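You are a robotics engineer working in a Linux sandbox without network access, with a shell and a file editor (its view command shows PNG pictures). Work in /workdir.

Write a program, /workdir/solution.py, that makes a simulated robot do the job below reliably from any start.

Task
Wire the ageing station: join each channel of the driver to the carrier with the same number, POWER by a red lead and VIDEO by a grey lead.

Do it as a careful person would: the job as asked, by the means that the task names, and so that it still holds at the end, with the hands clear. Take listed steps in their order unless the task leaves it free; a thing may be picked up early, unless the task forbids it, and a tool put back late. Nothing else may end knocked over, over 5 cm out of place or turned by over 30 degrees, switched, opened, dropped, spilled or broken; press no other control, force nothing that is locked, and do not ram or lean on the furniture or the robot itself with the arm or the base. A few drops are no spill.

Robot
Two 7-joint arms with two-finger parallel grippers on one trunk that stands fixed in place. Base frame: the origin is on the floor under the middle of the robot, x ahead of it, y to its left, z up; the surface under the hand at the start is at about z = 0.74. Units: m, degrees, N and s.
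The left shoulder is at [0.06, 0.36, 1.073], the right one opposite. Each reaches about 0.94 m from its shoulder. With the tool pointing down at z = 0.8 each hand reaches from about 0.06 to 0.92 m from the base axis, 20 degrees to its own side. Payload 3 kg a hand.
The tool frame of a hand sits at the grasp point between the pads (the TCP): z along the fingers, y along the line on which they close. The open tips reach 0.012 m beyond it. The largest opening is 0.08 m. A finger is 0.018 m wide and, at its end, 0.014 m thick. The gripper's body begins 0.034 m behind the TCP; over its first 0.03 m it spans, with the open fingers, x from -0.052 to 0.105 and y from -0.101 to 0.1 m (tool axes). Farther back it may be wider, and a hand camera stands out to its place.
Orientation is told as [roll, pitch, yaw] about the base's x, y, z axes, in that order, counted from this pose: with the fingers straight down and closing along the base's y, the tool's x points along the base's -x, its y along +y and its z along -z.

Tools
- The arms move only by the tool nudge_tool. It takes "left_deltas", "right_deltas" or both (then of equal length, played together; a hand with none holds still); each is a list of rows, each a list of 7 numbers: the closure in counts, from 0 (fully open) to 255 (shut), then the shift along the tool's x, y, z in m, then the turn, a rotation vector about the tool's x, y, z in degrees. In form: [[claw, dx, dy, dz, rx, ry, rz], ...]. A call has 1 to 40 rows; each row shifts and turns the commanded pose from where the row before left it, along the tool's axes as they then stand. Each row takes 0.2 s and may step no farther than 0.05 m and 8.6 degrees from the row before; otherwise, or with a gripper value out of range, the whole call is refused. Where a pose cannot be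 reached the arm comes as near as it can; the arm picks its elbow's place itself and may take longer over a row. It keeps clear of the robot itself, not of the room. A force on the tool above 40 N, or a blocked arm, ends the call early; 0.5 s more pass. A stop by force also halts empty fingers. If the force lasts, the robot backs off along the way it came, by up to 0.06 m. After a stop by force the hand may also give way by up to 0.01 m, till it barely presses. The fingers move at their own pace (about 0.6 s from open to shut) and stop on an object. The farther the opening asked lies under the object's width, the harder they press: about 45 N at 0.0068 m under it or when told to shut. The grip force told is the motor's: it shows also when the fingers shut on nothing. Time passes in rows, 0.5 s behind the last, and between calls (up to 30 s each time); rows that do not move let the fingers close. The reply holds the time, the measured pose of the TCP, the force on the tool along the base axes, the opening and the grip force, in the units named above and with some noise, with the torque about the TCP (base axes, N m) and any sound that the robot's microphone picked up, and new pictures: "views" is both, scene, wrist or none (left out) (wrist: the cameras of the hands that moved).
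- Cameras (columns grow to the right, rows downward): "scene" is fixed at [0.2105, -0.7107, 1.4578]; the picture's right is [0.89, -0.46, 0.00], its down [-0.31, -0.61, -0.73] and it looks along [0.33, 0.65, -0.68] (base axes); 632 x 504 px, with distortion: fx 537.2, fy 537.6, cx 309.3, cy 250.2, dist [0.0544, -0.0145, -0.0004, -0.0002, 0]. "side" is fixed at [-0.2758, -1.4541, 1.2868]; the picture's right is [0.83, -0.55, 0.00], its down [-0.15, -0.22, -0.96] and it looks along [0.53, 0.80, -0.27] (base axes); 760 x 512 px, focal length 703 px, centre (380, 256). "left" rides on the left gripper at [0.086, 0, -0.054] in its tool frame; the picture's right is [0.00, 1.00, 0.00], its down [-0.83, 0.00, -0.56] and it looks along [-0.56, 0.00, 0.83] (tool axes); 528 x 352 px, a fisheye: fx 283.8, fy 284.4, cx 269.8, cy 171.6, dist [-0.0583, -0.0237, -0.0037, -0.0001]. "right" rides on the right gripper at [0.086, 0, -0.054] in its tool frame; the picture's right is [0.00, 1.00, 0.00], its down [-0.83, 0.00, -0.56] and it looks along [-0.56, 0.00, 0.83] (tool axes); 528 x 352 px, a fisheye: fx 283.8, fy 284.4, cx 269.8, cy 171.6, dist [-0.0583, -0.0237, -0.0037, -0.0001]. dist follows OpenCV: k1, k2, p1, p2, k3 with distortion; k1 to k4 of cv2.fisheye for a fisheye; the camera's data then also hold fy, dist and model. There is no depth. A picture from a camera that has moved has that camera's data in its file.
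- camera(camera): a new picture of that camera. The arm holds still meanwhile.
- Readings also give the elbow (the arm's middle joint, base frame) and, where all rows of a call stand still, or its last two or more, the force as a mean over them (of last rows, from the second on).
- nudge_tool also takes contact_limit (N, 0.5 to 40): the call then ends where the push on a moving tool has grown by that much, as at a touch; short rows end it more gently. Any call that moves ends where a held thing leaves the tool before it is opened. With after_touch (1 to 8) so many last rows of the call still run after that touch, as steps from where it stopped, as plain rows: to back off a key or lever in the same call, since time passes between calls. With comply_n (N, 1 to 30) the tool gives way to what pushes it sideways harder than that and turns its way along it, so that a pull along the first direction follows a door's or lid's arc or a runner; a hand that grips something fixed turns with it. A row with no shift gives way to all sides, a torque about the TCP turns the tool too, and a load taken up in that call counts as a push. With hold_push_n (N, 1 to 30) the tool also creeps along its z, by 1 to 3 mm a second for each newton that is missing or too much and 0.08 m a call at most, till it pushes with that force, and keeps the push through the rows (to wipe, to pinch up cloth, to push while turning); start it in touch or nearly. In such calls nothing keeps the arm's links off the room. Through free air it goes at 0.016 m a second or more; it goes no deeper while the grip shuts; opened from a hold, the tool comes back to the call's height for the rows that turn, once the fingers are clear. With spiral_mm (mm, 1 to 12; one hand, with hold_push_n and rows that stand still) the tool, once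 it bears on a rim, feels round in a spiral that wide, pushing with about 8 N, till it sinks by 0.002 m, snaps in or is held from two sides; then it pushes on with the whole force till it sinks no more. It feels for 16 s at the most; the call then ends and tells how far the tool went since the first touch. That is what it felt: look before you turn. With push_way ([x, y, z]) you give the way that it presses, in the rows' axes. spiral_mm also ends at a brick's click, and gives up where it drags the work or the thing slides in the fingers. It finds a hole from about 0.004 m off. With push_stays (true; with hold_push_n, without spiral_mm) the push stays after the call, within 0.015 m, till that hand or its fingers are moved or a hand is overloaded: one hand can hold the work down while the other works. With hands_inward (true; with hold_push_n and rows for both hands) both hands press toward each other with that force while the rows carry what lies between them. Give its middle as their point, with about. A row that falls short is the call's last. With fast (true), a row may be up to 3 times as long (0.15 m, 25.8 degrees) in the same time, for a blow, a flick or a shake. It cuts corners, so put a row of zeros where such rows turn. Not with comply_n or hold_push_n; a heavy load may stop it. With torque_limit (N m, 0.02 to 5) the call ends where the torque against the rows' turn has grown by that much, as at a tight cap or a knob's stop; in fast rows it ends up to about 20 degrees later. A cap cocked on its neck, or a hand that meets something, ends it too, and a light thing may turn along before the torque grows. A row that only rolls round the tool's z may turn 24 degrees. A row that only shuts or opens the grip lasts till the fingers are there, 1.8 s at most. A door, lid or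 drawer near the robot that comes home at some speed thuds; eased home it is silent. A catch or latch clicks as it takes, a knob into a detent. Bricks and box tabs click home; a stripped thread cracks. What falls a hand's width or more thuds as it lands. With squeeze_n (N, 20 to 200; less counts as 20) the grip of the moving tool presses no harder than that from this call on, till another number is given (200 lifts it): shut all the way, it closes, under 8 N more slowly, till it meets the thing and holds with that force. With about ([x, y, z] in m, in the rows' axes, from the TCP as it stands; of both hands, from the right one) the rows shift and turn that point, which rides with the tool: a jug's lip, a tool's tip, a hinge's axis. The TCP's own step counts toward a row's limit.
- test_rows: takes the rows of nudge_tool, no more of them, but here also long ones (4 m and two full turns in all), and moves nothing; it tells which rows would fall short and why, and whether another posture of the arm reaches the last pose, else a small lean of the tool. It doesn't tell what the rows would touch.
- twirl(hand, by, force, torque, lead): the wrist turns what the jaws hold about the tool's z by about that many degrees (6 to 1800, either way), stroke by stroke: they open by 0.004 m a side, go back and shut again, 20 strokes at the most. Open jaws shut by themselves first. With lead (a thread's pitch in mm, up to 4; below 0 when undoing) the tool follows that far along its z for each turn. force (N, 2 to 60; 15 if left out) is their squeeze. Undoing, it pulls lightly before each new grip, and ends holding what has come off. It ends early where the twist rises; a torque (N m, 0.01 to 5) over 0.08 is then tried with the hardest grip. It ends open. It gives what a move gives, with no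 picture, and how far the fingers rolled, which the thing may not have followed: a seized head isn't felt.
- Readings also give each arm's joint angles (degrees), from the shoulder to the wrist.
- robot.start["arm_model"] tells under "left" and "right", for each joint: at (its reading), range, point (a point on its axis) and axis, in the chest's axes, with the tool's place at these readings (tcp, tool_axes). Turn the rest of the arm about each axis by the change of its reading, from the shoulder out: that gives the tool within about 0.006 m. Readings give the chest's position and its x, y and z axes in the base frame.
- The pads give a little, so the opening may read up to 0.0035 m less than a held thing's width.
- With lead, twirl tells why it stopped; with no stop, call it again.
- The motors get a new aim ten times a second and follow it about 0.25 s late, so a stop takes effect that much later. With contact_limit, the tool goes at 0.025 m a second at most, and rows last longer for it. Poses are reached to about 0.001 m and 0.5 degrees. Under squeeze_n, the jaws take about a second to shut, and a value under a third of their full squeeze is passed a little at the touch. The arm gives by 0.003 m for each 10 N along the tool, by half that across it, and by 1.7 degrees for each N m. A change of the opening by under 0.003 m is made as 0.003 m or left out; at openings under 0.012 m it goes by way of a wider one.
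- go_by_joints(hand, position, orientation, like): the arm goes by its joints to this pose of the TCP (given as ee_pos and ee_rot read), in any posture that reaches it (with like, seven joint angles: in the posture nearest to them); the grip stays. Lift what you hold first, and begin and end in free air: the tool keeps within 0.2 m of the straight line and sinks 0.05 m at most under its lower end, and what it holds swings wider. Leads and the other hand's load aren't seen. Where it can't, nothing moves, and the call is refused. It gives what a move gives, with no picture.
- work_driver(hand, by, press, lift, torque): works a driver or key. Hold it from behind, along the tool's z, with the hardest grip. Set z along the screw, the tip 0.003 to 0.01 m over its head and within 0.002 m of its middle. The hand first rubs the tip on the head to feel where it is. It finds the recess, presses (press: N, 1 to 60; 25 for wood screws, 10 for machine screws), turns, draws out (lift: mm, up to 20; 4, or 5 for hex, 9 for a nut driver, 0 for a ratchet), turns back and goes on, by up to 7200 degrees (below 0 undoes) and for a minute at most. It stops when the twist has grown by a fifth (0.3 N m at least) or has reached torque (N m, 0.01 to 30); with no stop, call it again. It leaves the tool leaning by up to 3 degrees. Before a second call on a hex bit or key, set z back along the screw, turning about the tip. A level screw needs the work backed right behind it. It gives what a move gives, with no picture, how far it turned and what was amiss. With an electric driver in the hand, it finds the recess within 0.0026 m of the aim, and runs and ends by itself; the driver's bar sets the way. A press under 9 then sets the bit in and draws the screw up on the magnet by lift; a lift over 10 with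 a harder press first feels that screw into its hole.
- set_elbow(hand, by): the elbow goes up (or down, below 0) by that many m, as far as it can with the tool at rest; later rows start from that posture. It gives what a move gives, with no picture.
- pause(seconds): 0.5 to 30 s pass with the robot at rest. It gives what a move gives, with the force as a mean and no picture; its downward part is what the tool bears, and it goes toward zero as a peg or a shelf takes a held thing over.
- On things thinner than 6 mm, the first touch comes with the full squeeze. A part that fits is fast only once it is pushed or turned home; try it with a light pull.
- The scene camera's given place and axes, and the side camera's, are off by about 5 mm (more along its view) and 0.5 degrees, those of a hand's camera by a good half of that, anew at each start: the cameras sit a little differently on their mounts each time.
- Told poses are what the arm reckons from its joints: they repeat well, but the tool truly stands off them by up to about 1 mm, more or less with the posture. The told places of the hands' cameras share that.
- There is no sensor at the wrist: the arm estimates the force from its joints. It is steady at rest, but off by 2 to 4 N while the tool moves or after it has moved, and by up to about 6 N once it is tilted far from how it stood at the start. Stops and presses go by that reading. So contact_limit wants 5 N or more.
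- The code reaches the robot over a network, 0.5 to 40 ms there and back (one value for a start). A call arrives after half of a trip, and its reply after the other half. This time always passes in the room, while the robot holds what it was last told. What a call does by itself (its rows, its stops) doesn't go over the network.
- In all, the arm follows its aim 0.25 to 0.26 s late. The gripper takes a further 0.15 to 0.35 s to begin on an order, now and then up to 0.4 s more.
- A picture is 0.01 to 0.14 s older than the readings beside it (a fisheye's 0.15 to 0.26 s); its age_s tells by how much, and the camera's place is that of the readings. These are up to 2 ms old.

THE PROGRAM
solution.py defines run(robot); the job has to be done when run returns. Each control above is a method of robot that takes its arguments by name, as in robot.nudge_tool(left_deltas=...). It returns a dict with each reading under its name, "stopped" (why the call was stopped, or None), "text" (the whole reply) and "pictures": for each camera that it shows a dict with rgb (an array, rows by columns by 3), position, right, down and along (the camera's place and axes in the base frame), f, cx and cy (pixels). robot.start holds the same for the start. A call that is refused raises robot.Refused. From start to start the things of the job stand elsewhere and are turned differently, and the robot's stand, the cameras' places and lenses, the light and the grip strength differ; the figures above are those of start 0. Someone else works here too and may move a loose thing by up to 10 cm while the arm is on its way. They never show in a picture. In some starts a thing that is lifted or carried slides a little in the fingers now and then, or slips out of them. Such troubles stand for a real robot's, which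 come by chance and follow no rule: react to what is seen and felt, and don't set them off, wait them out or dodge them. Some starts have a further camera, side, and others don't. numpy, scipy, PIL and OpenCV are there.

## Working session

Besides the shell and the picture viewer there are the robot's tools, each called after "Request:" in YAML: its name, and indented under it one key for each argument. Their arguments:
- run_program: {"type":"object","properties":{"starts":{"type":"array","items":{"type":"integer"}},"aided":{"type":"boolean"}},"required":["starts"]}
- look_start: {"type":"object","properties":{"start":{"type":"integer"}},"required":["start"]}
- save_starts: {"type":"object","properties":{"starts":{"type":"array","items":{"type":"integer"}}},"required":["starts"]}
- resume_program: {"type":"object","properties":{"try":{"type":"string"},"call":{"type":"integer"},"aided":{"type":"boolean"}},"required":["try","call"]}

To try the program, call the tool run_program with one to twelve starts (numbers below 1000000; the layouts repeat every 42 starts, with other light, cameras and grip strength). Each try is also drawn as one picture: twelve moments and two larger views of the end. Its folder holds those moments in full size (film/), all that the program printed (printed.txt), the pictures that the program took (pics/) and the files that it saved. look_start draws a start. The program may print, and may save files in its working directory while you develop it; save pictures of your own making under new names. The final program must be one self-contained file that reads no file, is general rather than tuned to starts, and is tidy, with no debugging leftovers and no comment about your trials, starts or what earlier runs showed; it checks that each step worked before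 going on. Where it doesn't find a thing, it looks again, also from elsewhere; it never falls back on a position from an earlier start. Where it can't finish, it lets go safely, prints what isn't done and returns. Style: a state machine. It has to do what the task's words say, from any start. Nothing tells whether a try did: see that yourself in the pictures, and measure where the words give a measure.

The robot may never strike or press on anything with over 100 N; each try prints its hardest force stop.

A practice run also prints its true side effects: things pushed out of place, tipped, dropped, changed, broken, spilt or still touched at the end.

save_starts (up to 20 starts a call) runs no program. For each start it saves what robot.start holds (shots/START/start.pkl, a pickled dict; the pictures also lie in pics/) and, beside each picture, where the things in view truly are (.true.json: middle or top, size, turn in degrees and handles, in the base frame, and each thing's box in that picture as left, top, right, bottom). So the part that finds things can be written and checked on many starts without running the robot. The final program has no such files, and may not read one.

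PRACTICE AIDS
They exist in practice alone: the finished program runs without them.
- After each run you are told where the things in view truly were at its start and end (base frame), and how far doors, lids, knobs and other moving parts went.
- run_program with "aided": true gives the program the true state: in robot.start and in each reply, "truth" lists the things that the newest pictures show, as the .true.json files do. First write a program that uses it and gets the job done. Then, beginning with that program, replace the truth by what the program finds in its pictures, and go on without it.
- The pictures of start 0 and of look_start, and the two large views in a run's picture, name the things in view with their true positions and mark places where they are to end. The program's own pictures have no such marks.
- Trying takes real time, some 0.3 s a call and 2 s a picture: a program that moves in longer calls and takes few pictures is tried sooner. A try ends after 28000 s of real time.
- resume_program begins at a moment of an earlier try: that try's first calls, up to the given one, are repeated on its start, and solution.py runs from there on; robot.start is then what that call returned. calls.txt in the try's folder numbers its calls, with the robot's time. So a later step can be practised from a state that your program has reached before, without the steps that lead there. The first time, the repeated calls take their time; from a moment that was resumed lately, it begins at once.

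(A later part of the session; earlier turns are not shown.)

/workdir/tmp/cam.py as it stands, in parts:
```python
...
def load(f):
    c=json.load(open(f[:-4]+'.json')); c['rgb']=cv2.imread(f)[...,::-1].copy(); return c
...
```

```bash
cd /workdir; for s in 148 154 163; do echo == $s; grep -n -B3 -A4 'STOP\|HEARD' runs/029_start$s/notes.txt | cut -c1-260 | head -150; done
```

```text
== 148
42-204-204 t319 cpu0 carry: 
43-205-207 t321 cpu0 line_up: -10.6:-0 -5.1:0 -4.3:1 off [0.3 0.2]
44-208-211 t324 cpu0 push: -1.9:0 -0.2:2 0.2:8 0.2:14 off [ 0.2 -0.9]
45:     STOP 213 stopped in row 2 (left hand): it sank and bears again, or is held from two sides; the commanded pose is now the measured one
46-212-213 t341 cpu0 feel: 0.0:1 6.1:-0 off [-0.8 -0.3]
47-214-217 t344 cpu0 push: 6.2:7 6.4:12 9.1:12 10.5:13 off [-0.8 -0.3] SNAP
48-218-218 t345 cpu0 bed_in: 10.5:19 off [-0.7 -0.3]
49-219-221 t348 cpu0 release: 
--
176-620-628 t994 cpu2 survey: 1+15 g(-102,-361,6.6 y-74 p0 r3 m0.75)
177-629-628 t994 cpu0 choose: right g(-102,-361,6.6 y-74 p0 r3 m0.75) -> C4g
178-629-631 t1001 cpu2 approach: g(-102,-361,6.7 y-74 p0 r6 m0.73) grasp (-105.3,-360.5,14.0 y-74.7 p0.0 r0.0) o26 c0.6 s0
179:     STOP 636 stopped in row 1 (right hand): the force on the tool passed its limit at 40 N (the readings are from after the stop); the commanded pose is now the measured one
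180-632-636 t1008 cpu0 pick:  w15.0 held (2.2,0.0,-7.6 y0.0 p-0.1 r0.0)
181-637-637 t1016 cpu0 carry: 
182-638-640 t1019 cpu0 line_up: -9.6:0 -6.4:0 -2.7:-1 off [ 0.2 -0.1]
183-641-650 t1026 cpu0 push: -0.9:1 1.5:-1 2.6:2 3.6:4 5.7:6 6.4:10 7.2:13 8.4:16 10.3:16 12.6:14 off [-0.2  0.9] SNAP
== 154
152-567-566 t859 cpu0 choose: left r(-72,167,7.0 y-4 p-3 r-2 m0.69) -> C1r
153-567-569 t875 cpu16 approach: r(-72,167,7.2 y-4 p-4 r-4 m0.75) no grasp
154-570-573 t890 cpu1 pull_free: r(-72,167,7.2 y-4 p-4 r-4 m0.75) grasp (-72.4,167.4,24.0 y0.0 p0.0 r0.0) o4 c7.0 s18 shift [-11.  59.]
155:     STOP 579 stopped in row 4 (left hand): the force on the tool passed its limit at 40 N (the readings are from after the stop); the commanded pose is now the measured one
156-574-585 t907 cpu0 slide: 
157-586-586 t914 cpu0 rise: 
158-587-586 t914 cpu0 choose: left r(-72,167,7.2 y-4 p-4 r-4 m0.75) -> C1r
159-587-596 t924 cpu2 survey: 3+13 r(-69,201,6.1 y24 p0 r0 m0.70)
--
185-676-675 t1054 cpu0 choose: right g(-138,-204,11.7 y-38 p-8 r-1 m0.66) -> D3g
186-676-678 t1079 cpu38 approach: g(-138,-204,12.3 y-38 p-9 r7 m0.62) no grasp
187-679-682 t1104 cpu0 pull_free: g(-138,-204,12.3 y-38 p-9 r7 m0.62) grasp (-170.2,-182.2,12.5 y-26.9 p0.0 r0.0) o16 c0.6 s0 shift [-56.  21.]
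188:     STOP 683 stopped in row 7 (right hand): the force on the tool passed its limit at 40 N (the readings are from after the stop); the commanded pose is now the measured one
189:     STOP 685 stopped in row 7 (right hand): the force on the tool changed by as much as was asked; the commanded pose now lies on the row's line, as far along as the tool got
190-683-685 t1109 cpu0 tow:  w2.4
191-686-686 t1111 cpu0 let_go: 
192-687-688 t1113 cpu0 spread: 
193-689-689 t1120 cpu0 rise: 
--
196-700-699 t1128 cpu0 choose: right g(-140,-193,11.7 y-24 p-8 r20 m0.70) -> D3g
197-700-702 t1156 cpu38 approach: g(-140,-192,12.3 y-24 p-10 r20 m0.69) grasp (-141.9,-192.3,18.5 y-24.4 p-7.0 r-0.0) o21 c10.2 s-11
198-     FOLLOW 707 g(-140,-192,12.3 y-24 p-10 r20 m0.69) -> g(-140,-193,12.3 y-22 p-10 r20 m0.00)
199:     STOP 708 stopped in row 6 (right hand): the force on the tool changed by as much as was asked; the commanded pose now lies on the row's line, as far along as the tool got
200-703-708 t1184 cpu1 pick:  w21.1 FAILED at (-141.7,-191.9,27.0 y-24.4 p-6.9 r0.1)
201-709-708 t1184 cpu0 let_go: 
202-709-709 t1190 cpu0 rise: 
203-710-709 t1190 cpu0 choose: right g(-140,-192,12.3 y-24 p-10 r20 m0.69) -> D3g
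--
205-720-719 t1199 cpu0 choose: right g(-140,-195,12.9 y-22 p-11 r30 m0.73) -> D3g
206-720-722 t1221 cpu31 approach: g(-140,-195,13.2 y-22 p-12 r29 m0.77) no grasp
207-723-726 t1242 cpu0 pull_free: g(-140,-195,13.2 y-22 p-12 r29 m0.77) grasp (-195.5,-177.5,12.5 y-4.4 p0.0 r0.0) o16 c1.4 s0 shift [-43.  14.]
208:     STOP 729 stopped in row 6 (right hand): the force on the tool changed by as much as was asked; the commanded pose now lies on the row's line, as far along as the tool got
209-727-729 t1248 cpu0 tow:  w2.7
210-730-730 t1249 cpu0 let_go: 
211-731-732 t1252 cpu0 spread: 
212-733-733 t1258 cpu0 rise: 
== 163
162-615-614 t911 cpu0 choose: left g(-91,150,10.0 y64 p1 r-3 m0.70) -> C1g
163-615-617 t921 cpu10 approach: g(-91,150,9.7 y64 p3 r-6 m0.72) no grasp
164-618-621 t934 cpu1 pull_free: g(-91,150,9.7 y64 p3 r-6 m0.72) grasp (-84.3,147.8,26.0 y50.0 p0.0 r0.0) o4 c8.9 s-10 shift [ 41. -19.]
165:     STOP 624 stopped in row 8 (left hand): the force on the tool passed its limit at 40 N (the readings are from after the stop); the commanded pose is now the measured one
166:     STOP 627 stopped in row 8 (left hand): the force on the tool passed its limit at 40 N (the readings are from after the stop); the commanded pose is now the measured one
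167-622-630 t948 cpu0 slide: 
168-631-631 t955 cpu0 rise: 
169-632-631 t955 cpu0 choose: left g(-91,150,9.7 y64 p3 r-6 m0.72) -> C1g
170-632-641 t965 cpu4 survey: 3+13 r(-46,338,7.1 y36 p-4 r-8 m0.71) g(-75,141,8.4 y54 p4 r-1 m0.73)
--
193-704-712 t1078 cpu3 survey: 1+15 r(-70,368,7.4 y69 p-1 r4 m0.75)
194-713-712 t1078 cpu0 choose: left r(-70,368,7.4 y69 p-1 r4 m0.75) -> C1r
195-713-715 t1086 cpu2 approach: r(-70,368,7.1 y70 p-2 r5 m0.80) grasp (-72.0,366.3,17.0 y70.1 p0.0 r-3.0) o22 c1.6 s0
196:     STOP 719 stopped in row 4 (left hand): the force on the tool passed its limit at 40 N (the readings are from after the stop); the commanded pose is now the measured one
197-716-720 t1094 cpu0 pick:  w11.1 held (2.0,0.0,-11.4 y-0.0 p0.1 r1.7)
198-721-721 t1102 cpu0 carry: 
199-722-724 t1105 cpu0 line_up: -9.5:2 -6.2:1 -3.7:2 off [ 0.  -0.3]
200-725-731 t1110 cpu0 push: -1.9:1 -0.4:3 0.9:6 2.0:8 3.4:11 5.2:11 7.0:11 off [-0.3  0.3] SNAP
```

```bash
cd /workdir; cat tmp/brief.sh tmp/calls.py tmp/multi.py tmp/ends.py tmp/resume.py; ls runs/029_start154 | head; ls runs/029_start154/pics | wc -l
```

```text
#!/bin/sh
# brief.sh folder from to
awk -v a=$2 -v b=$3 '{n=($1=="STOP"||$1=="HEARD"||$1=="FOLLOW"||$1=="DROP")?$2+0:$1+0} n>=a&&n<=b' runs/$1/notes.txt | grep -v " survey:\| carry: $\| release: $" | sed 's/ cpu[0-9]*//; s/stopped in row/row/; s/the force on the tool changed by as much.*/contact/; s/the force on the tool passed its limit at/LIMIT/; s/(the readings are.*//; s/ (left hand)//; s/ (right hand)//' | cut -c1-${4:-170} | awk '!/choose/ || (last!=$NF){print} /choose/{last=$NF}'
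import json,sys
L=json.load(open('/workdir/runs/%s/log.json'%sys.argv[1]))
h='left'
for i in range(int(sys.argv[2]),int(sys.argv[3])+1):
    n,k,o=L[i]
    if 'left_deltas' in k: h='left'
    if 'right_deltas' in k: h='right'
    print(i,'t%.0f'%o.get('time',0),n[:6],h[0],{a[-6:]:((len(b),b[0][0]) if 'deltas' in a else b) for a,b in k.items() if a!='push_way'},o.get(h+'_ee_pos'),o.get(h+'_ee_rot'),o.get(h+'_wrist_force'),o.get(h+'_gripper_width'),(o.get('stopped') or '')[:50],o['text'][:30] if 'spiral_mm' not in k else '')
"""multi.py run:call ... options s c g crop"""
import sys,cv2,numpy as np
sys.path.insert(0,'/workdir/tmp')
from pic import index
opt=dict(a.split('=') for a in sys.argv[1:] if '=' in a); s=float(opt.get('s',1)); cols=int(opt.get('c',3)); ims=[]; cache={}
for a in sys.argv[1:]:
    if '=' in a: continue
    run,calls=a.split(':')
    ix=cache.setdefault(run,index('/workdir/runs/'+run))
    for c in calls.split(','):
        k=min(i for i in ix if i>=int(c)); im=cv2.imread(ix[k])
        if 'crop' in opt:
            x0,y0,x1,y1=map(int,opt['crop'].split(',')); im=im[y0:y1,x0:x1]
        im=cv2.resize(np.clip(im*float(opt.get('g',1.3)),0,255).astype(np.uint8),None,fx=s,fy=s,interpolation=cv2.INTER_CUBIC)
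        cv2.putText(im,run.split('_')[1][5:]+':'+str(k),(4,16),0,0.55,(0,255,255),2); ims.append(im)
while len(ims)%cols: ims.append(ims[0]*0)
cv2.imwrite('/workdir/tmp/m.png',np.vstack([np.hstack(ims[i:i+cols]) for i in range(0,len(ims),cols)]))
"""ends.py run ...: the two middle look-down pictures of the last overview of each try (works without a log)."""
import sys,glob,json,cv2,numpy as np
rows=[]
for d in sorted(sum((glob.glob('/workdir/runs/%s_start*'%r) if '_' not in r else ['/workdir/runs/'+r] for r in sys.argv[1:]),[]),key=lambda d:int(d.split('start')[1])):
    fs=sorted(glob.glob(d+'/pics/*.png'),key=lambda f:int(f.split('/')[-1].split('_')[0]))[-10:]
    ims=[]
    for side in ('right','left'):
        own=[f for f in fs if side in f]
        a=[cv2.imread(f) for f in own[:2]]
        ims.append(a[1][30:270,120:528] if side=='right' else a[1][30:270,0:408])
    im=np.hstack(ims); im=np.clip(im*1.25,0,255).astype(np.uint8)
    cv2.putText(im,d.split('start')[1],(4,20),0,0.7,(0,255,255),2); rows.append(im)
if len(rows)%2: rows.append(rows[0]*0)
cv2.imwrite('/workdir/tmp/m.png',np.vstack([np.hstack(rows[i:i+2]) for i in range(0,len(rows),2)]))
"""resume.py run [extra code file]: build solution.py that starts at overview with that run's calibration."""
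exec(open('/workdir/tmp/cases.py').read())
L=Log('/workdir/runs/'+sys.argv[1],globals())
cal={n:(h.frame.tolist(),h.mount.tolist(),h.carrier_offsets.tolist()) for n,h in L.hands.items()}
src=''.join(open(f).read() for f in sorted(glob.glob('/workdir/src/[a-z]_*.py')))
src+='\nCAL = %r\n'%cal+(open(sys.argv[2]).read() if len(sys.argv)>2 else '')
open('/workdir/solution.py','w').write(src)
calls.txt
film
film.png
log.json
notes.txt
pics
printed.txt
solution.py
390
```

```bash
cd /workdir; sh tmp/brief.sh 029_start154 630 1102 210
```

```text
635-634 t981 choose: right g(-108,-268,7.9 y-59 p4 r7 m0.73) -> D3g
644-646 t1006 approach: g(-108,-268,8.1 y-60 p4 r0 m0.74) no grasp
647-650 t1016 pull_free: g(-108,-268,8.1 y-60 p4 r0 m0.74) grasp (-166.5,-210.3,12.5 y-4.2 p0.0 r0.0) o16 c2.6 s0 shift [-69.  41.]
651-653 t1024 tow:  w2.4
654-654 t1025 let_go: 
655-656 t1028 spread: 
657-657 t1034 rise: 
676-678 t1079 approach: g(-138,-204,12.3 y-38 p-9 r7 m0.62) no grasp
679-682 t1104 pull_free: g(-138,-204,12.3 y-38 p-9 r7 m0.62) grasp (-170.2,-182.2,12.5 y-26.9 p0.0 r0.0) o16 c0.6 s0 shift [-56.  21.]
     STOP 683 row 7: LIMIT 40 N 
     STOP 685 row 7: contact
683-685 t1109 tow:  w2.4
686-686 t1111 let_go: 
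687-688 t1113 spread: 
689-689 t1120 rise: 
700-702 t1156 approach: g(-140,-192,12.3 y-24 p-10 r20 m0.69) grasp (-141.9,-192.3,18.5 y-24.4 p-7.0 r-0.0) o21 c10.2 s-11
     FOLLOW 707 g(-140,-192,12.3 y-24 p-10 r20 m0.69) -> g(-140,-193,12.3 y-22 p-10 r20 m0.00)
     STOP 708 row 6: contact
703-708 t1184 pick:  w21.1 FAILED at (-141.7,-191.9,27.0 y-24.4 p-6.9 r0.1)
709-708 t1184 let_go: 
709-709 t1190 rise: 
720-722 t1221 approach: g(-140,-195,13.2 y-22 p-12 r29 m0.77) no grasp
723-726 t1242 pull_free: g(-140,-195,13.2 y-22 p-12 r29 m0.77) grasp (-195.5,-177.5,12.5 y-4.4 p0.0 r0.0) o16 c1.4 s0 shift [-43.  14.]
     STOP 729 row 6: contact
727-729 t1248 tow:  w2.7
730-730 t1249 let_go: 
731-732 t1252 spread: 
733-733 t1258 rise: 
744-746 t1284 approach: g(-139,-195,11.4 y-19 p-8 r39 m0.69) grasp (-139.4,-195.8,17.7 y-19.6 p0.0 r0.0) o21 c5.9 s6
     FOLLOW 751 g(-139,-195,11.4 y-19 p-8 r39 m0.69) -> g(-141,-194,11.4 y-18 p-8 r39 m0.00)
747-753 t1305 pick:  w15.0 held (-0.1,0.0,-8.9 y0.0 p-7.2 r0.1)
755-757 t1319 line_up: -10.2:-1 -6.4:1 -3.0:2 off [-0.7 -0.1]
758-768 t1327 push: -1.1:2 0.4:2 1.8:5 3.6:6 4.1:10 4.0:14 5.1:20 5.8:25 6.2:30 6.9:32 10.6:26 off [ 0.2 -0.3] SNAP
769-769 t1327 bed_in: 10.9:31 off [ 0.2 -0.3]
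773-773 t1336 rise: 
774-773 t1336 choose: right g(-167,-348,9.1 y-49 p-2 r-16 m0.70) -> C3g
783-785 t1354 approach: g(-156,-340,8.3 y-102 p-7 r7 m0.74) grasp (-156.4,-338.4,14.6 y-102.2 p0.0 r0.0) o26 c0.0 s0
786-789 t1361 pick:  w26.5 FAILED at (-155.2,-340.0,24.9 y-101.7 p0.6 r-0.5)
790-789 t1361 let_go: 
790-790 t1368 rise: 
801-803 t1389 approach: g(-156,-340,8.6 y-102 p-6 r8 m0.74) grasp (-156.3,-338.1,14.9 y-102.4 p0.0 r0.0) o26 c0.0 s0
804-807 t1395 pick:  w26.5 FAILED at (-155.9,-339.2,24.9 y-102.1 p0.8 r-0.4)
808-807 t1395 let_go: 
808-808 t1402 rise: 
819-821 t1420 approach: g(-156,-339,6.8 y-102 p0 r12 m0.80) no grasp
822-825 t1427 pull_free: g(-156,-339,6.8 y-102 p0 r12 m0.80) grasp (-150.9,-311.1,12.5 y-102.1 p0.0 r0.0) o16 c0.2 s0 shift [-22.  20.]
826-826 t1429 tow:  w15.6
827-826 t1429 let_go: 
827-827 t1437 rise: 
838-840 t1458 approach: g(-156,-339,8.8 y-102 p-6 r8 m0.76) grasp (-156.3,-337.8,15.1 y-102.2 p0.0 r0.0) o26 c0.0 s0
841-844 t1464 pick:  w25.8 FAILED at (-156.2,-339.2,25.9 y-101.9 p0.4 r-0.4)
845-844 t1464 let_go: 
845-845 t1472 rise: 
856-858 t1492 approach: g(-156,-340,9.0 y-102 p-6 r8 m0.74) grasp (-156.5,-338.2,14.0 y-102.2 p0.0 r0.0) o26 c0.0 s0
859-862 t1499 pick:  w26.2 FAILED at (-156.5,-338.1,25.4 y-102.0 p0.9 r-0.2)
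863-862 t1499 let_go: 
863-863 t1506 rise: 
874-876 t1525 approach: g(-156,-339,6.7 y-102 p0 r12 m0.80) no grasp
877-880 t1532 pull_free: g(-156,-339,6.7 y-102 p0 r12 m0.80) grasp (-144.6,-281.6,12.5 y-99.0 p0.0 r0.0) o16 c1.4 s0 shift [ 6. 29.]
881-881 t1534 tow:  w16.3
882-881 t1534 let_go: 
882-882 t1541 rise: 
893-895 t1563 approach: g(-156,-339,8.8 y-102 p-7 r8 m0.74) grasp (-156.3,-338.0,15.1 y-102.3 p0.0 r0.0) o26 c0.0 s0
896-899 t1569 pick:  w25.5 FAILED at (-155.8,-339.0,26.1 y-102.2 p0.4 r-0.3)
900-899 t1569 let_go: 
900-900 t1576 rise: 
911-913 t1597 approach: g(-156,-340,8.8 y-102 p-6 r8 m0.75) grasp (-156.4,-338.2,15.1 y-102.3 p0.0 r0.0) o26 c0.0 s0
914-917 t1604 pick:  w25.8 FAILED at (-155.6,-339.9,25.8 y-101.8 p0.8 r-0.5)
918-917 t1604 let_go: 
918-918 t1611 rise: 
929-931 t1629 approach: g(-156,-339,7.0 y-102 p0 r12 m0.81) no grasp
932-935 t1637 pull_free: g(-156,-339,7.0 y-102 p0 r12 m0.81) grasp (-156.9,-339.3,24.0 y0.0 p0.0 r0.0) o4 c5.0 s0 shift [ 6. 29.]
936-941 t1646 slide: 
942-942 t1653 rise: 
952-954 t1670 approach: g(-152,-327,8.7 y-106 p-6 r-5 m0.76) grasp (-152.0,-325.9,15.0 y-106.4 p0.0 r0.0) o26 c0.0 s0
955-958 t1677 pick:  w26.5 FAILED at (-152.2,-327.7,40.1 y-105.9 p1.3 r-1.0)
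959-958 t1677 let_go: 
959-959 t1684 rise: 
970-972 t1704 approach: g(-152,-327,8.4 y-106 p-5 r-2 m0.75) grasp (-151.8,-325.7,14.0 y-106.3 p0.0 r0.0) o26 c0.0 s0
973-976 t1712 pick:  w25.8 FAILED at (-151.1,-327.7,30.9 y-105.7 p1.3 r-1.2)
977-976 t1712 let_go: 
977-977 t1719 rise: 
988-990 t1738 approach: g(-152,-326,6.7 y-106 p-1 r1 m0.78) no grasp
991-994 t1746 pull_free: g(-152,-326,6.7 y-106 p-1 r1 m0.78) grasp (-135.3,-250.5,12.5 y-91.3 p0.0 r0.0) o16 c2.2 s0 shift [-16.  25.]
995-995 t1748 tow:  w15.6
996-995 t1748 let_go: 
996-996 t1755 rise: 
1007-1009 t1775 approach: g(-152,-327,9.0 y-106 p-6 r-4 m0.75) grasp (-152.0,-325.7,14.0 y-106.6 p0.0 r0.0) o26 c0.0 s0
1010-1013 t1781 pick:  w25.8 FAILED at (-152.5,-326.9,44.2 y-106.0 p1.2 r-0.6)
1014-1013 t1781 let_go: 
1014-1014 t1788 rise: 
1025-1027 t1809 approach: g(-152,-327,8.5 y-106 p-5 r-4 m0.77) grasp (-151.7,-325.6,14.0 y-106.5 p0.0 r0.0) o26 c0.0 s0
1028-1031 t1815 pick:  w25.5 FAILED at (-152.0,-327.5,41.1 y-106.0 p1.2 r-0.7)
1032-1031 t1815 let_go: 
1032-1032 t1822 rise: 
1043-1045 t1841 approach: g(-152,-326,6.9 y-106 p-1 r0 m0.78) no grasp
1046-1048 t1847 pull_free: g(-152,-326,6.9 y-106 p-1 r0 m0.78) grasp (-138.5,-280.1,12.5 y-103.4 p0.0 r0.0) o16 c7.0 s0 shift [ 8. 29.]
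1049-1049 t1852 rise: 
1059-1061 t1872 approach: g(-152,-327,8.7 y-106 p-5 r-1 m0.75) grasp (-151.8,-325.5,14.0 y-106.2 p0.0 r0.0) o26 c0.0 s0
1062-1065 t1877 pick:  w26.2 FAILED at (-151.4,-326.8,39.8 y-105.9 p1.2 r-0.9)
1066-1065 t1877 let_go: 
1066-1066 t1884 rise: 
1077-1079 t1907 approach: g(-152,-327,9.2 y-106 p-5 r-5 m0.77) grasp (-152.2,-325.5,14.0 y-106.4 p0.0 r0.0) o26 c0.0 s0
1080-1083 t1913 pick:  w26.2 FAILED at (-152.8,-327.1,37.4 y-106.0 p1.4 r-0.8)
1084-1083 t1913 let_go: 
1084-1084 t1920 rise: 
1095-1097 t1941 approach: g(-152,-326,6.6 y-105 p0 r11 m0.81) no grasp
1098-1100 t1948 pull_free: g(-152,-326,6.6 y-105 p0 r11 m0.81) grasp (-144.3,-299.0,12.5 y-105.8 p0.0 r0.0) o16 c5.3 s0 shift [ 8. 29.]
1101-1101 t1952 rise: 
1102-1101 t1952 choose: 
1102-1102 t1956 finish: 
```

```bash
cd /workdir; python3 tmp/calls.py 029_start154 783 790; python3 tmp/calls.py 029_start154 822 827; python3 tmp/calls.py 029_start154 1007 1014; python3 - <<'E'
import json
L=json.load(open('/workdir/runs/029_start154/log.json'))
print(L[0][2]['arm_model']['right']['range'])
for i in list(range(745,760))+list(range(770,792))+[826,881,1011,1012,1013,1048,1100]:
    o=L[i][2]
    print(i,L[i][0],o.get('right_joint angles'),o.get('right_elbow'),o.get('right_ee_pos'),o.get('right_ee_rot'))
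print(L[789])
E
sed -n 780,795p runs/029_start154/calls.txt | cut -c1-400
```

```text
783 t1352 nudge_ r {'deltas': (14, 172)} [0.5374, -0.3584, 0.8153] [-0.2, 0.2, -102.3] [0.7, 0.9, 2.3] 0.0265  
784 t1354 pause r {'econds': 0.6} [0.537, -0.3587, 0.8149] [-0.2, 0.2, -102.3] [1.3, 1.4, 1.9] 0.0265  
785 t0 camera r {'camera': 'right'} None None None None  
786 t1356 nudge_ r {'deltas': (1, 172)} [0.5372, -0.3587, 0.8169] [-0.2, 0.2, -102.3] [1.9, -0.4, 2.7] 0.0265  
787 t1356 nudge_ r {'deltas': (1, 172)} [0.537, -0.3585, 0.8021] [-0.2, 0.2, -102.3] [0.5, -0.8, 3.4] 0.0265  
788 t1359 nudge_ r {'deltas': (8, 172), '_limit': 10} [0.5364, -0.3592, 0.7685] [-0.2, 0.2, -102.3] [2.0, 0.3, 2.1] 0.0265  
789 t1361 nudge_ r {'deltas': (5, 172), '_limit': 8} [0.5371, -0.3603, 0.7645] [-0.5, 0.6, -101.8] [-0.4, 0.6, 1.8] 0.0265  
790 t1368 nudge_ r {'deltas': (17, 172), '_limit': 11} [0.5375, -0.3627, 0.9289] [-0.5, 0.6, -101.8] [0.4, -0.7, -0.5] 0.0265  
822 t1425 nudge_ r {'deltas': (14, 204)} [0.5405, -0.3308, 0.8163] [-0.2, 0.1, -102.1] [-0.1, 0.3, 2.2] 0.0156  
823 t1426 nudge_ r {'deltas': (1, 204)} [0.5405, -0.3307, 0.816] [-0.3, 0.1, -102.2] [0.1, 0.1, 0.3] 0.0156  
824 t1426 nudge_ r {'deltas': (1, 204)} [0.5406, -0.331, 0.801] [-0.3, 0.1, -102.2] [0.5, 0.9, 1.4] 0.0156  
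825 t1427 nudge_ r {'deltas': (8, 204), '_limit': 10} [0.5407, -0.3312, 0.7911] [-0.3, 0.1, -102.2] [0.5, 1.2, 2.9] 0.0156  
826 t1429 nudge_ r {'deltas': (13, 204), '_limit': 8} [0.542, -0.3306, 0.7746] [-0.9, 1.0, -101.8] [-0.5, 1.2, 1.6] 0.0156  
827 t1437 nudge_ r {'deltas': (17, 204), '_limit': 11} [0.5439, -0.333, 0.943] [-0.8, 1.0, -101.8] [0.7, 0.4, 0.7] 0.0156  
1007 t1774 nudge_ r {'deltas': (15, 172)} [0.5392, -0.3455, 0.817] [0.2, -0.2, -106.8] [0.2, -0.3, 2.1] 0.0258  
1008 t1775 pause r {'econds': 0.6} [0.5391, -0.3458, 0.8167] [0.1, -0.2, -106.7] [0.2, -0.7, 2.0] 0.0258  
1009 t0 camera r {'camera': 'right'} None None None None  
1010 t1778 nudge_ r {'deltas': (1, 172)} [0.5391, -0.3458, 0.8167] [0.1, -0.2, -106.7] [0.5, -0.7, 2.1] 0.0258  
1011 t1778 nudge_ r {'deltas': (1, 172)} [0.5396, -0.3467, 0.8064] [-0.2, 0.2, -106.7] [0.8, 0.5, 3.2] 0.0258  
1012 t1780 nudge_ r {'deltas': (10, 172), '_limit': 10} [0.5396, -0.3474, 0.7946] [-0.3, 0.8, -106.6] [0.6, 0.6, 2.6] 0.0258  
1013 t1781 nudge_ r {'deltas': (14, 172), '_limit': 8} [0.5398, -0.3472, 0.7838] [-0.6, 1.2, -106.1] [0.1, 0.7, 2.9] 0.0258  
1014 t1788 nudge_ r {'deltas': (17, 172), '_limit': 11} [0.5414, -0.3514, 0.9504] [-0.6, 1.2, -106.1] [0.0, -0.3, 0.8] 0.0258  
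[[-164.0, 164.0], [-99.0, 99.0], [-164.0, 164.0], [6.0, 174.0], [-164.0, 164.0], [-33.0, 179.0], [-209.0, 119.0]]
745 pause [144.3, -30.5, -132.1, 133.6, -56.9, 30.8, 77.5] [0.265, -0.432, 1.3171] [0.5519, -0.2159, 0.8231] [-0.2, -7.0, -19.4]
746 camera None None None None
747 nudge_tool [141.5, -34.8, -128.1, 130.3, -48.7, 36.8, 69.9] [0.274, -0.447, 1.304] [0.5556, -0.2104, 0.8224] [0.0, -0.2, -19.8]
748 nudge_tool [143.3, -36.7, -130.5, 129.6, -51.0, 35.9, 71.3] [0.283, -0.448, 1.294] [0.5558, -0.2104, 0.807] [0.0, -0.1, -19.8]
749 nudge_tool [141.7, -44.3, -130.8, 127.8, -61.8, 36.9, 77.2] [0.302, -0.472, 1.262] [0.5531, -0.2164, 0.7718] [0.0, -0.2, -19.8]
750 pause [141.7, -44.3, -130.8, 127.8, -61.7, 36.9, 77.2] [0.302, -0.471, 1.2621] [0.5531, -0.2162, 0.7719] [0.0, -0.2, -19.8]
751 camera None None None None
752 nudge_tool [143.0, -46.0, -132.4, 126.9, -63.6, 36.2, 77.8] [0.3091, -0.4708, 1.2529] [0.5531, -0.2154, 0.7586] [0.2, -0.1, -19.3]
753 nudge_tool [143.0, -46.1, -132.3, 126.7, -63.3, 36.7, 77.6] [0.309, -0.4719, 1.2519] [0.5533, -0.2158, 0.7582] [-0.1, 0.2, -19.3]
754 nudge_tool [161.4, -66.3, -123.3, 90.7, -55.7, 63.5, 53.8] [0.373, -0.3931, 1.1591] [0.6491, -0.0654, 0.7848] [0.2, 7.3, 0.2]
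755 nudge_tool [162.5, -66.9, -123.6, 88.5, -55.7, 64.4, 53.2] [0.3751, -0.3869, 1.1548] [0.6577, -0.0652, 0.7844] [-0.3, 7.1, 0.2]
756 nudge_tool [162.9, -67.3, -123.8, 87.5, -55.6, 64.6, 53.2] [0.376, -0.385, 1.1529] [0.6615, -0.0649, 0.7842] [-0.3, 7.1, -0.3]
757 nudge_tool [162.9, -67.7, -123.7, 86.6, -55.3, 64.8, 52.4] [0.3761, -0.3851, 1.1512] [0.6649, -0.0661, 0.7844] [0.2, 7.3, -0.3]
758 nudge_tool [163.1, -67.9, -123.7, 86.0, -55.2, 65.0, 52.1] [0.3769, -0.3841, 1.149] [0.6669, -0.0659, 0.7842] [0.2, 7.3, -0.2]
759 nudge_tool [163.4, -68.2, -123.8, 85.4, -55.1, 65.3, 51.8] [0.377, -0.383, 1.1481] [0.6684, -0.0656, 0.7834] [0.2, 7.5, -0.2]
770 nudge_tool [163.3, -72.5, -120.0, 80.6, -58.0, 70.4, 50.8] [0.381, -0.382, 1.1279] [0.6791, -0.0653, 0.7843] [0.0, 8.8, 0.1]
771 nudge_tool [163.4, -72.6, -120.1, 80.5, -58.1, 70.4, 50.7] [0.381, -0.382, 1.1279] [0.6797, -0.0657, 0.7838] [0.0, 8.8, 0.1]
772 nudge_tool [163.4, -72.6, -120.1, 80.5, -58.1, 70.4, 50.7] [0.381, -0.382, 1.1279] [0.6797, -0.0656, 0.7838] [0.0, 8.8, 0.1]
773 nudge_tool [160.0, -62.8, -111.9, 81.1, -51.6, 80.6, 49.9] [0.363, -0.3891, 1.19] [0.6808, -0.0662, 0.9198] [0.1, 8.8, 0.1]
774 nudge_tool [133.4, -55.8, -104.6, 98.5, -43.3, 88.0, 40.3] [0.306, -0.503, 1.2332] [0.6263, -0.24, 0.9484] [0.2, 19.9, -0.1]
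775 pause [133.6, -55.8, -104.6, 98.4, -43.3, 88.2, 40.3] [0.306, -0.503, 1.2332] [0.6263, -0.2405, 0.9484] [0.1, 20.0, -0.1]
776 camera None None None None
777 nudge_tool [75.4, -51.5, -83.2, 151.3, -73.3, 51.8, 47.3] [0.0781, -0.6139, 1.2771] [0.4875, -0.3692, 0.9247] [0.2, -11.2, -0.1]
778 pause [75.8, -51.5, -83.3, 151.0, -73.0, 52.2, 47.1] [0.08, -0.6139, 1.277] [0.4883, -0.3698, 0.9246] [0.1, -10.9, 0.0]
779 camera None None None None
780 nudge_tool [112.2, -54.8, -106.1, 96.3, -48.4, 92.5, 17.0] [0.2359, -0.5821, 1.236] [0.6256, -0.5, 0.9474] [0.6, 20.4, 0.3]
781 pause [112.0, -54.7, -106.1, 96.6, -48.7, 92.3, 17.2] [0.235, -0.581, 1.237] [0.6256, -0.5, 0.9473] [0.2, 20.2, 0.1]
782 camera None None None None
783 nudge_tool [149.6, -20.0, -152.8, 140.4, -22.6, 23.4, 118.6] [0.2321, -0.417, 1.3449] [0.5374, -0.3584, 0.8153] [-0.2, 0.2, -102.3]
784 pause [149.5, -20.0, -152.8, 140.5, -22.7, 23.4, 118.6] [0.2321, -0.417, 1.3449] [0.537, -0.3587, 0.8149] [-0.2, 0.2, -102.3]
785 camera None None None None
786 nudge_tool [149.2, -19.7, -152.4, 140.5, -22.4, 23.6, 118.4] [0.2301, -0.4171, 1.346] [0.5372, -0.3587, 0.8169] [-0.2, 0.2, -102.3]
787 nudge_tool [153.3, -21.6, -156.7, 140.1, -22.6, 21.6, 118.6] [0.2421, -0.415, 1.339] [0.537, -0.3585, 0.8021] [-0.2, 0.2, -102.3]
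788 nudge_tool [159.6, -26.5, -163.7, 138.8, -24.2, 17.3, 119.9] [0.267, -0.4121, 1.3199] [0.5364, -0.3592, 0.7685] [-0.2, 0.2, -102.3]
789 nudge_tool [159.0, -27.4, -163.3, 138.3, -24.2, 17.2, 119.0] [0.27, -0.4151, 1.317] [0.5371, -0.3603, 0.7645] [-0.5, 0.6, -101.8]
790 nudge_tool [134.4, -1.6, -134.9, 140.7, -0.7, 38.6, 101.8] [0.1492, -0.3669, 1.387] [0.5375, -0.3627, 0.9289] [-0.5, 0.6, -101.8]
791 nudge_tool [144.9, -36.6, -124.5, 99.4, -22.4, 79.9, 27.4] [0.284, -0.434, 1.299] [0.6255, -0.235, 0.9609] [0.9, 20.5, 0.5]
826 nudge_tool [162.9, -26.0, -163.0, 137.9, -19.8, 18.8, 119.0] [0.2671, -0.399, 1.3219] [0.542, -0.3306, 0.7746] [-0.9, 1.0, -101.8]
881 nudge_tool [163.4, -25.1, -160.4, 136.9, -20.8, 20.8, 119.3] [0.264, -0.3918, 1.3259] [0.5483, -0.3048, 0.7877] [-0.4, 0.8, -98.5]
1011 nudge_tool [162.2, -20.1, -163.0, 140.1, -15.4, 21.4, 119.2] [0.2409, -0.3929, 1.3429] [0.5396, -0.3467, 0.8064] [-0.2, 0.2, -106.7]
1012 nudge_tool [161.9, -22.1, -163.3, 139.8, -16.1, 19.6, 119.3] [0.2501, -0.3969, 1.3362] [0.5396, -0.3474, 0.7946] [-0.3, 0.8, -106.6]
1013 nudge_tool [161.8, -24.0, -163.5, 139.2, -16.8, 18.8, 119.0] [0.258, -0.401, 1.3291] [0.5398, -0.3472, 0.7838] [-0.6, 1.2, -106.1]
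1048 nudge_tool [163.3, -19.7, -158.8, 137.3, -14.1, 25.2, 119.0] [0.2401, -0.3829, 1.3441] [0.5531, -0.3023, 0.8233] [-0.6, 0.9, -102.8]
1100 nudge_tool [163.7, -19.4, -161.3, 138.6, -12.8, 23.8, 118.6] [0.239, -0.3849, 1.3449] [0.5481, -0.3217, 0.8184] [-0.6, 0.8, -105.5]
['nudge_tool', {'right_deltas': [[172, 7.283570207033963e-05, -0.0001078647042120906, 0.002843343243978058, -0.039985282862734686, -0.04001463228697652, -0.008338168996642553], [172, 7.48372528855401e-05, -0.00010983821227006363, 0.002843215712831748, -0.039985282862734714, -0.0400146322869765, -0.008338168996642935], [172, 7.683900083937933e-05, -0.00011181133906190688, 0.0028430854066301414, -0.039985282862734714, -0.04001463228697644, -0.00833816899663969], [172, 7.884094393864616e-05, -0.0001137840826225256, 0.0028429523255036893, -0.03998528286273469, -0.04001463228697655, -0.008338168996644198], [172, 8.084308018899145e-05, -0.00011575644098693605, 0.0028428164695848412, -0.03998528286273471, -0.04001463228697648, -0.008338168996641514]], 'contact_limit': 8}, {'stopped': None, 'time': 1360.9, 'left_ee_pos': [0.4192, 0.5191, 1.0537], 'left_ee_rot': [0.0, -0.1, 0.4], 'left_wrist_force': [-0.6, 0.1, 0.1], 'left_ft_torque': [0.01, -0.18, -0.08], 'left_gripper_width': 0.0201, 'left_finger_force': 0.1, 'left_joint angles': [25.5, -37.6, -45.6, 146.5, -28.8, 64.7, 0.1], 'left_elbow': [-0.0471, 0.476, 1.3591], 'right_ee_pos': [0.5371, -0.3603, 0.7645], 'right_ee_rot': [-0.5, 0.6, -101.8], 'right_wrist_force': [-0.4, 0.6, 1.8], 'right_ft_torque': [-0.14, -0.08, -0.07], 'right_gripper_width': 0.0265, 'right_finger_force': 0.1, 'right_joint angles': [159.0, -27.4, -163.3, 138.3, -24.2, 17.2, 119.0], 'right_elbow': [0.27, -0.4151, 1.317], 'right hand out of reach, approached as far as the arm can': 'row 3 (row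 3: joint 3, 7 at its end (1 is at the shoulder); short by 0.005 m and 1.0 degrees)', "right joints allow a turn about the tool's z of": [0.0, -360.0], 'chest position': [0.0, -0.0001, 1.0731], 'chest axes': [[1.0, 0.0, 0.0], [0.0, 1.0, 0.0], [0.0, 0.0, 1.0]], 'stops so far': '2, the hardest at 40 N', 'pictures': {}, 'text': ''}]
780 1342.9 s nudge_tool
781 1344.0 s pause
782 1344.0 s camera
783 1352.4 s nudge_tool
784 1353.5 s pause
785 1353.5 s camera
786 1355.5 s nudge_tool
787 1356.2 s nudge_tool
788 1359.1 s nudge_tool
789 1360.9 s nudge_tool
790 1368.0 s nudge_tool
791 1371.3 s nudge_tool
792 1372.0 s nudge_tool
793 1373.1 s pause
794 1373.1 s camera
795 1374.8 s nudge_tool
```

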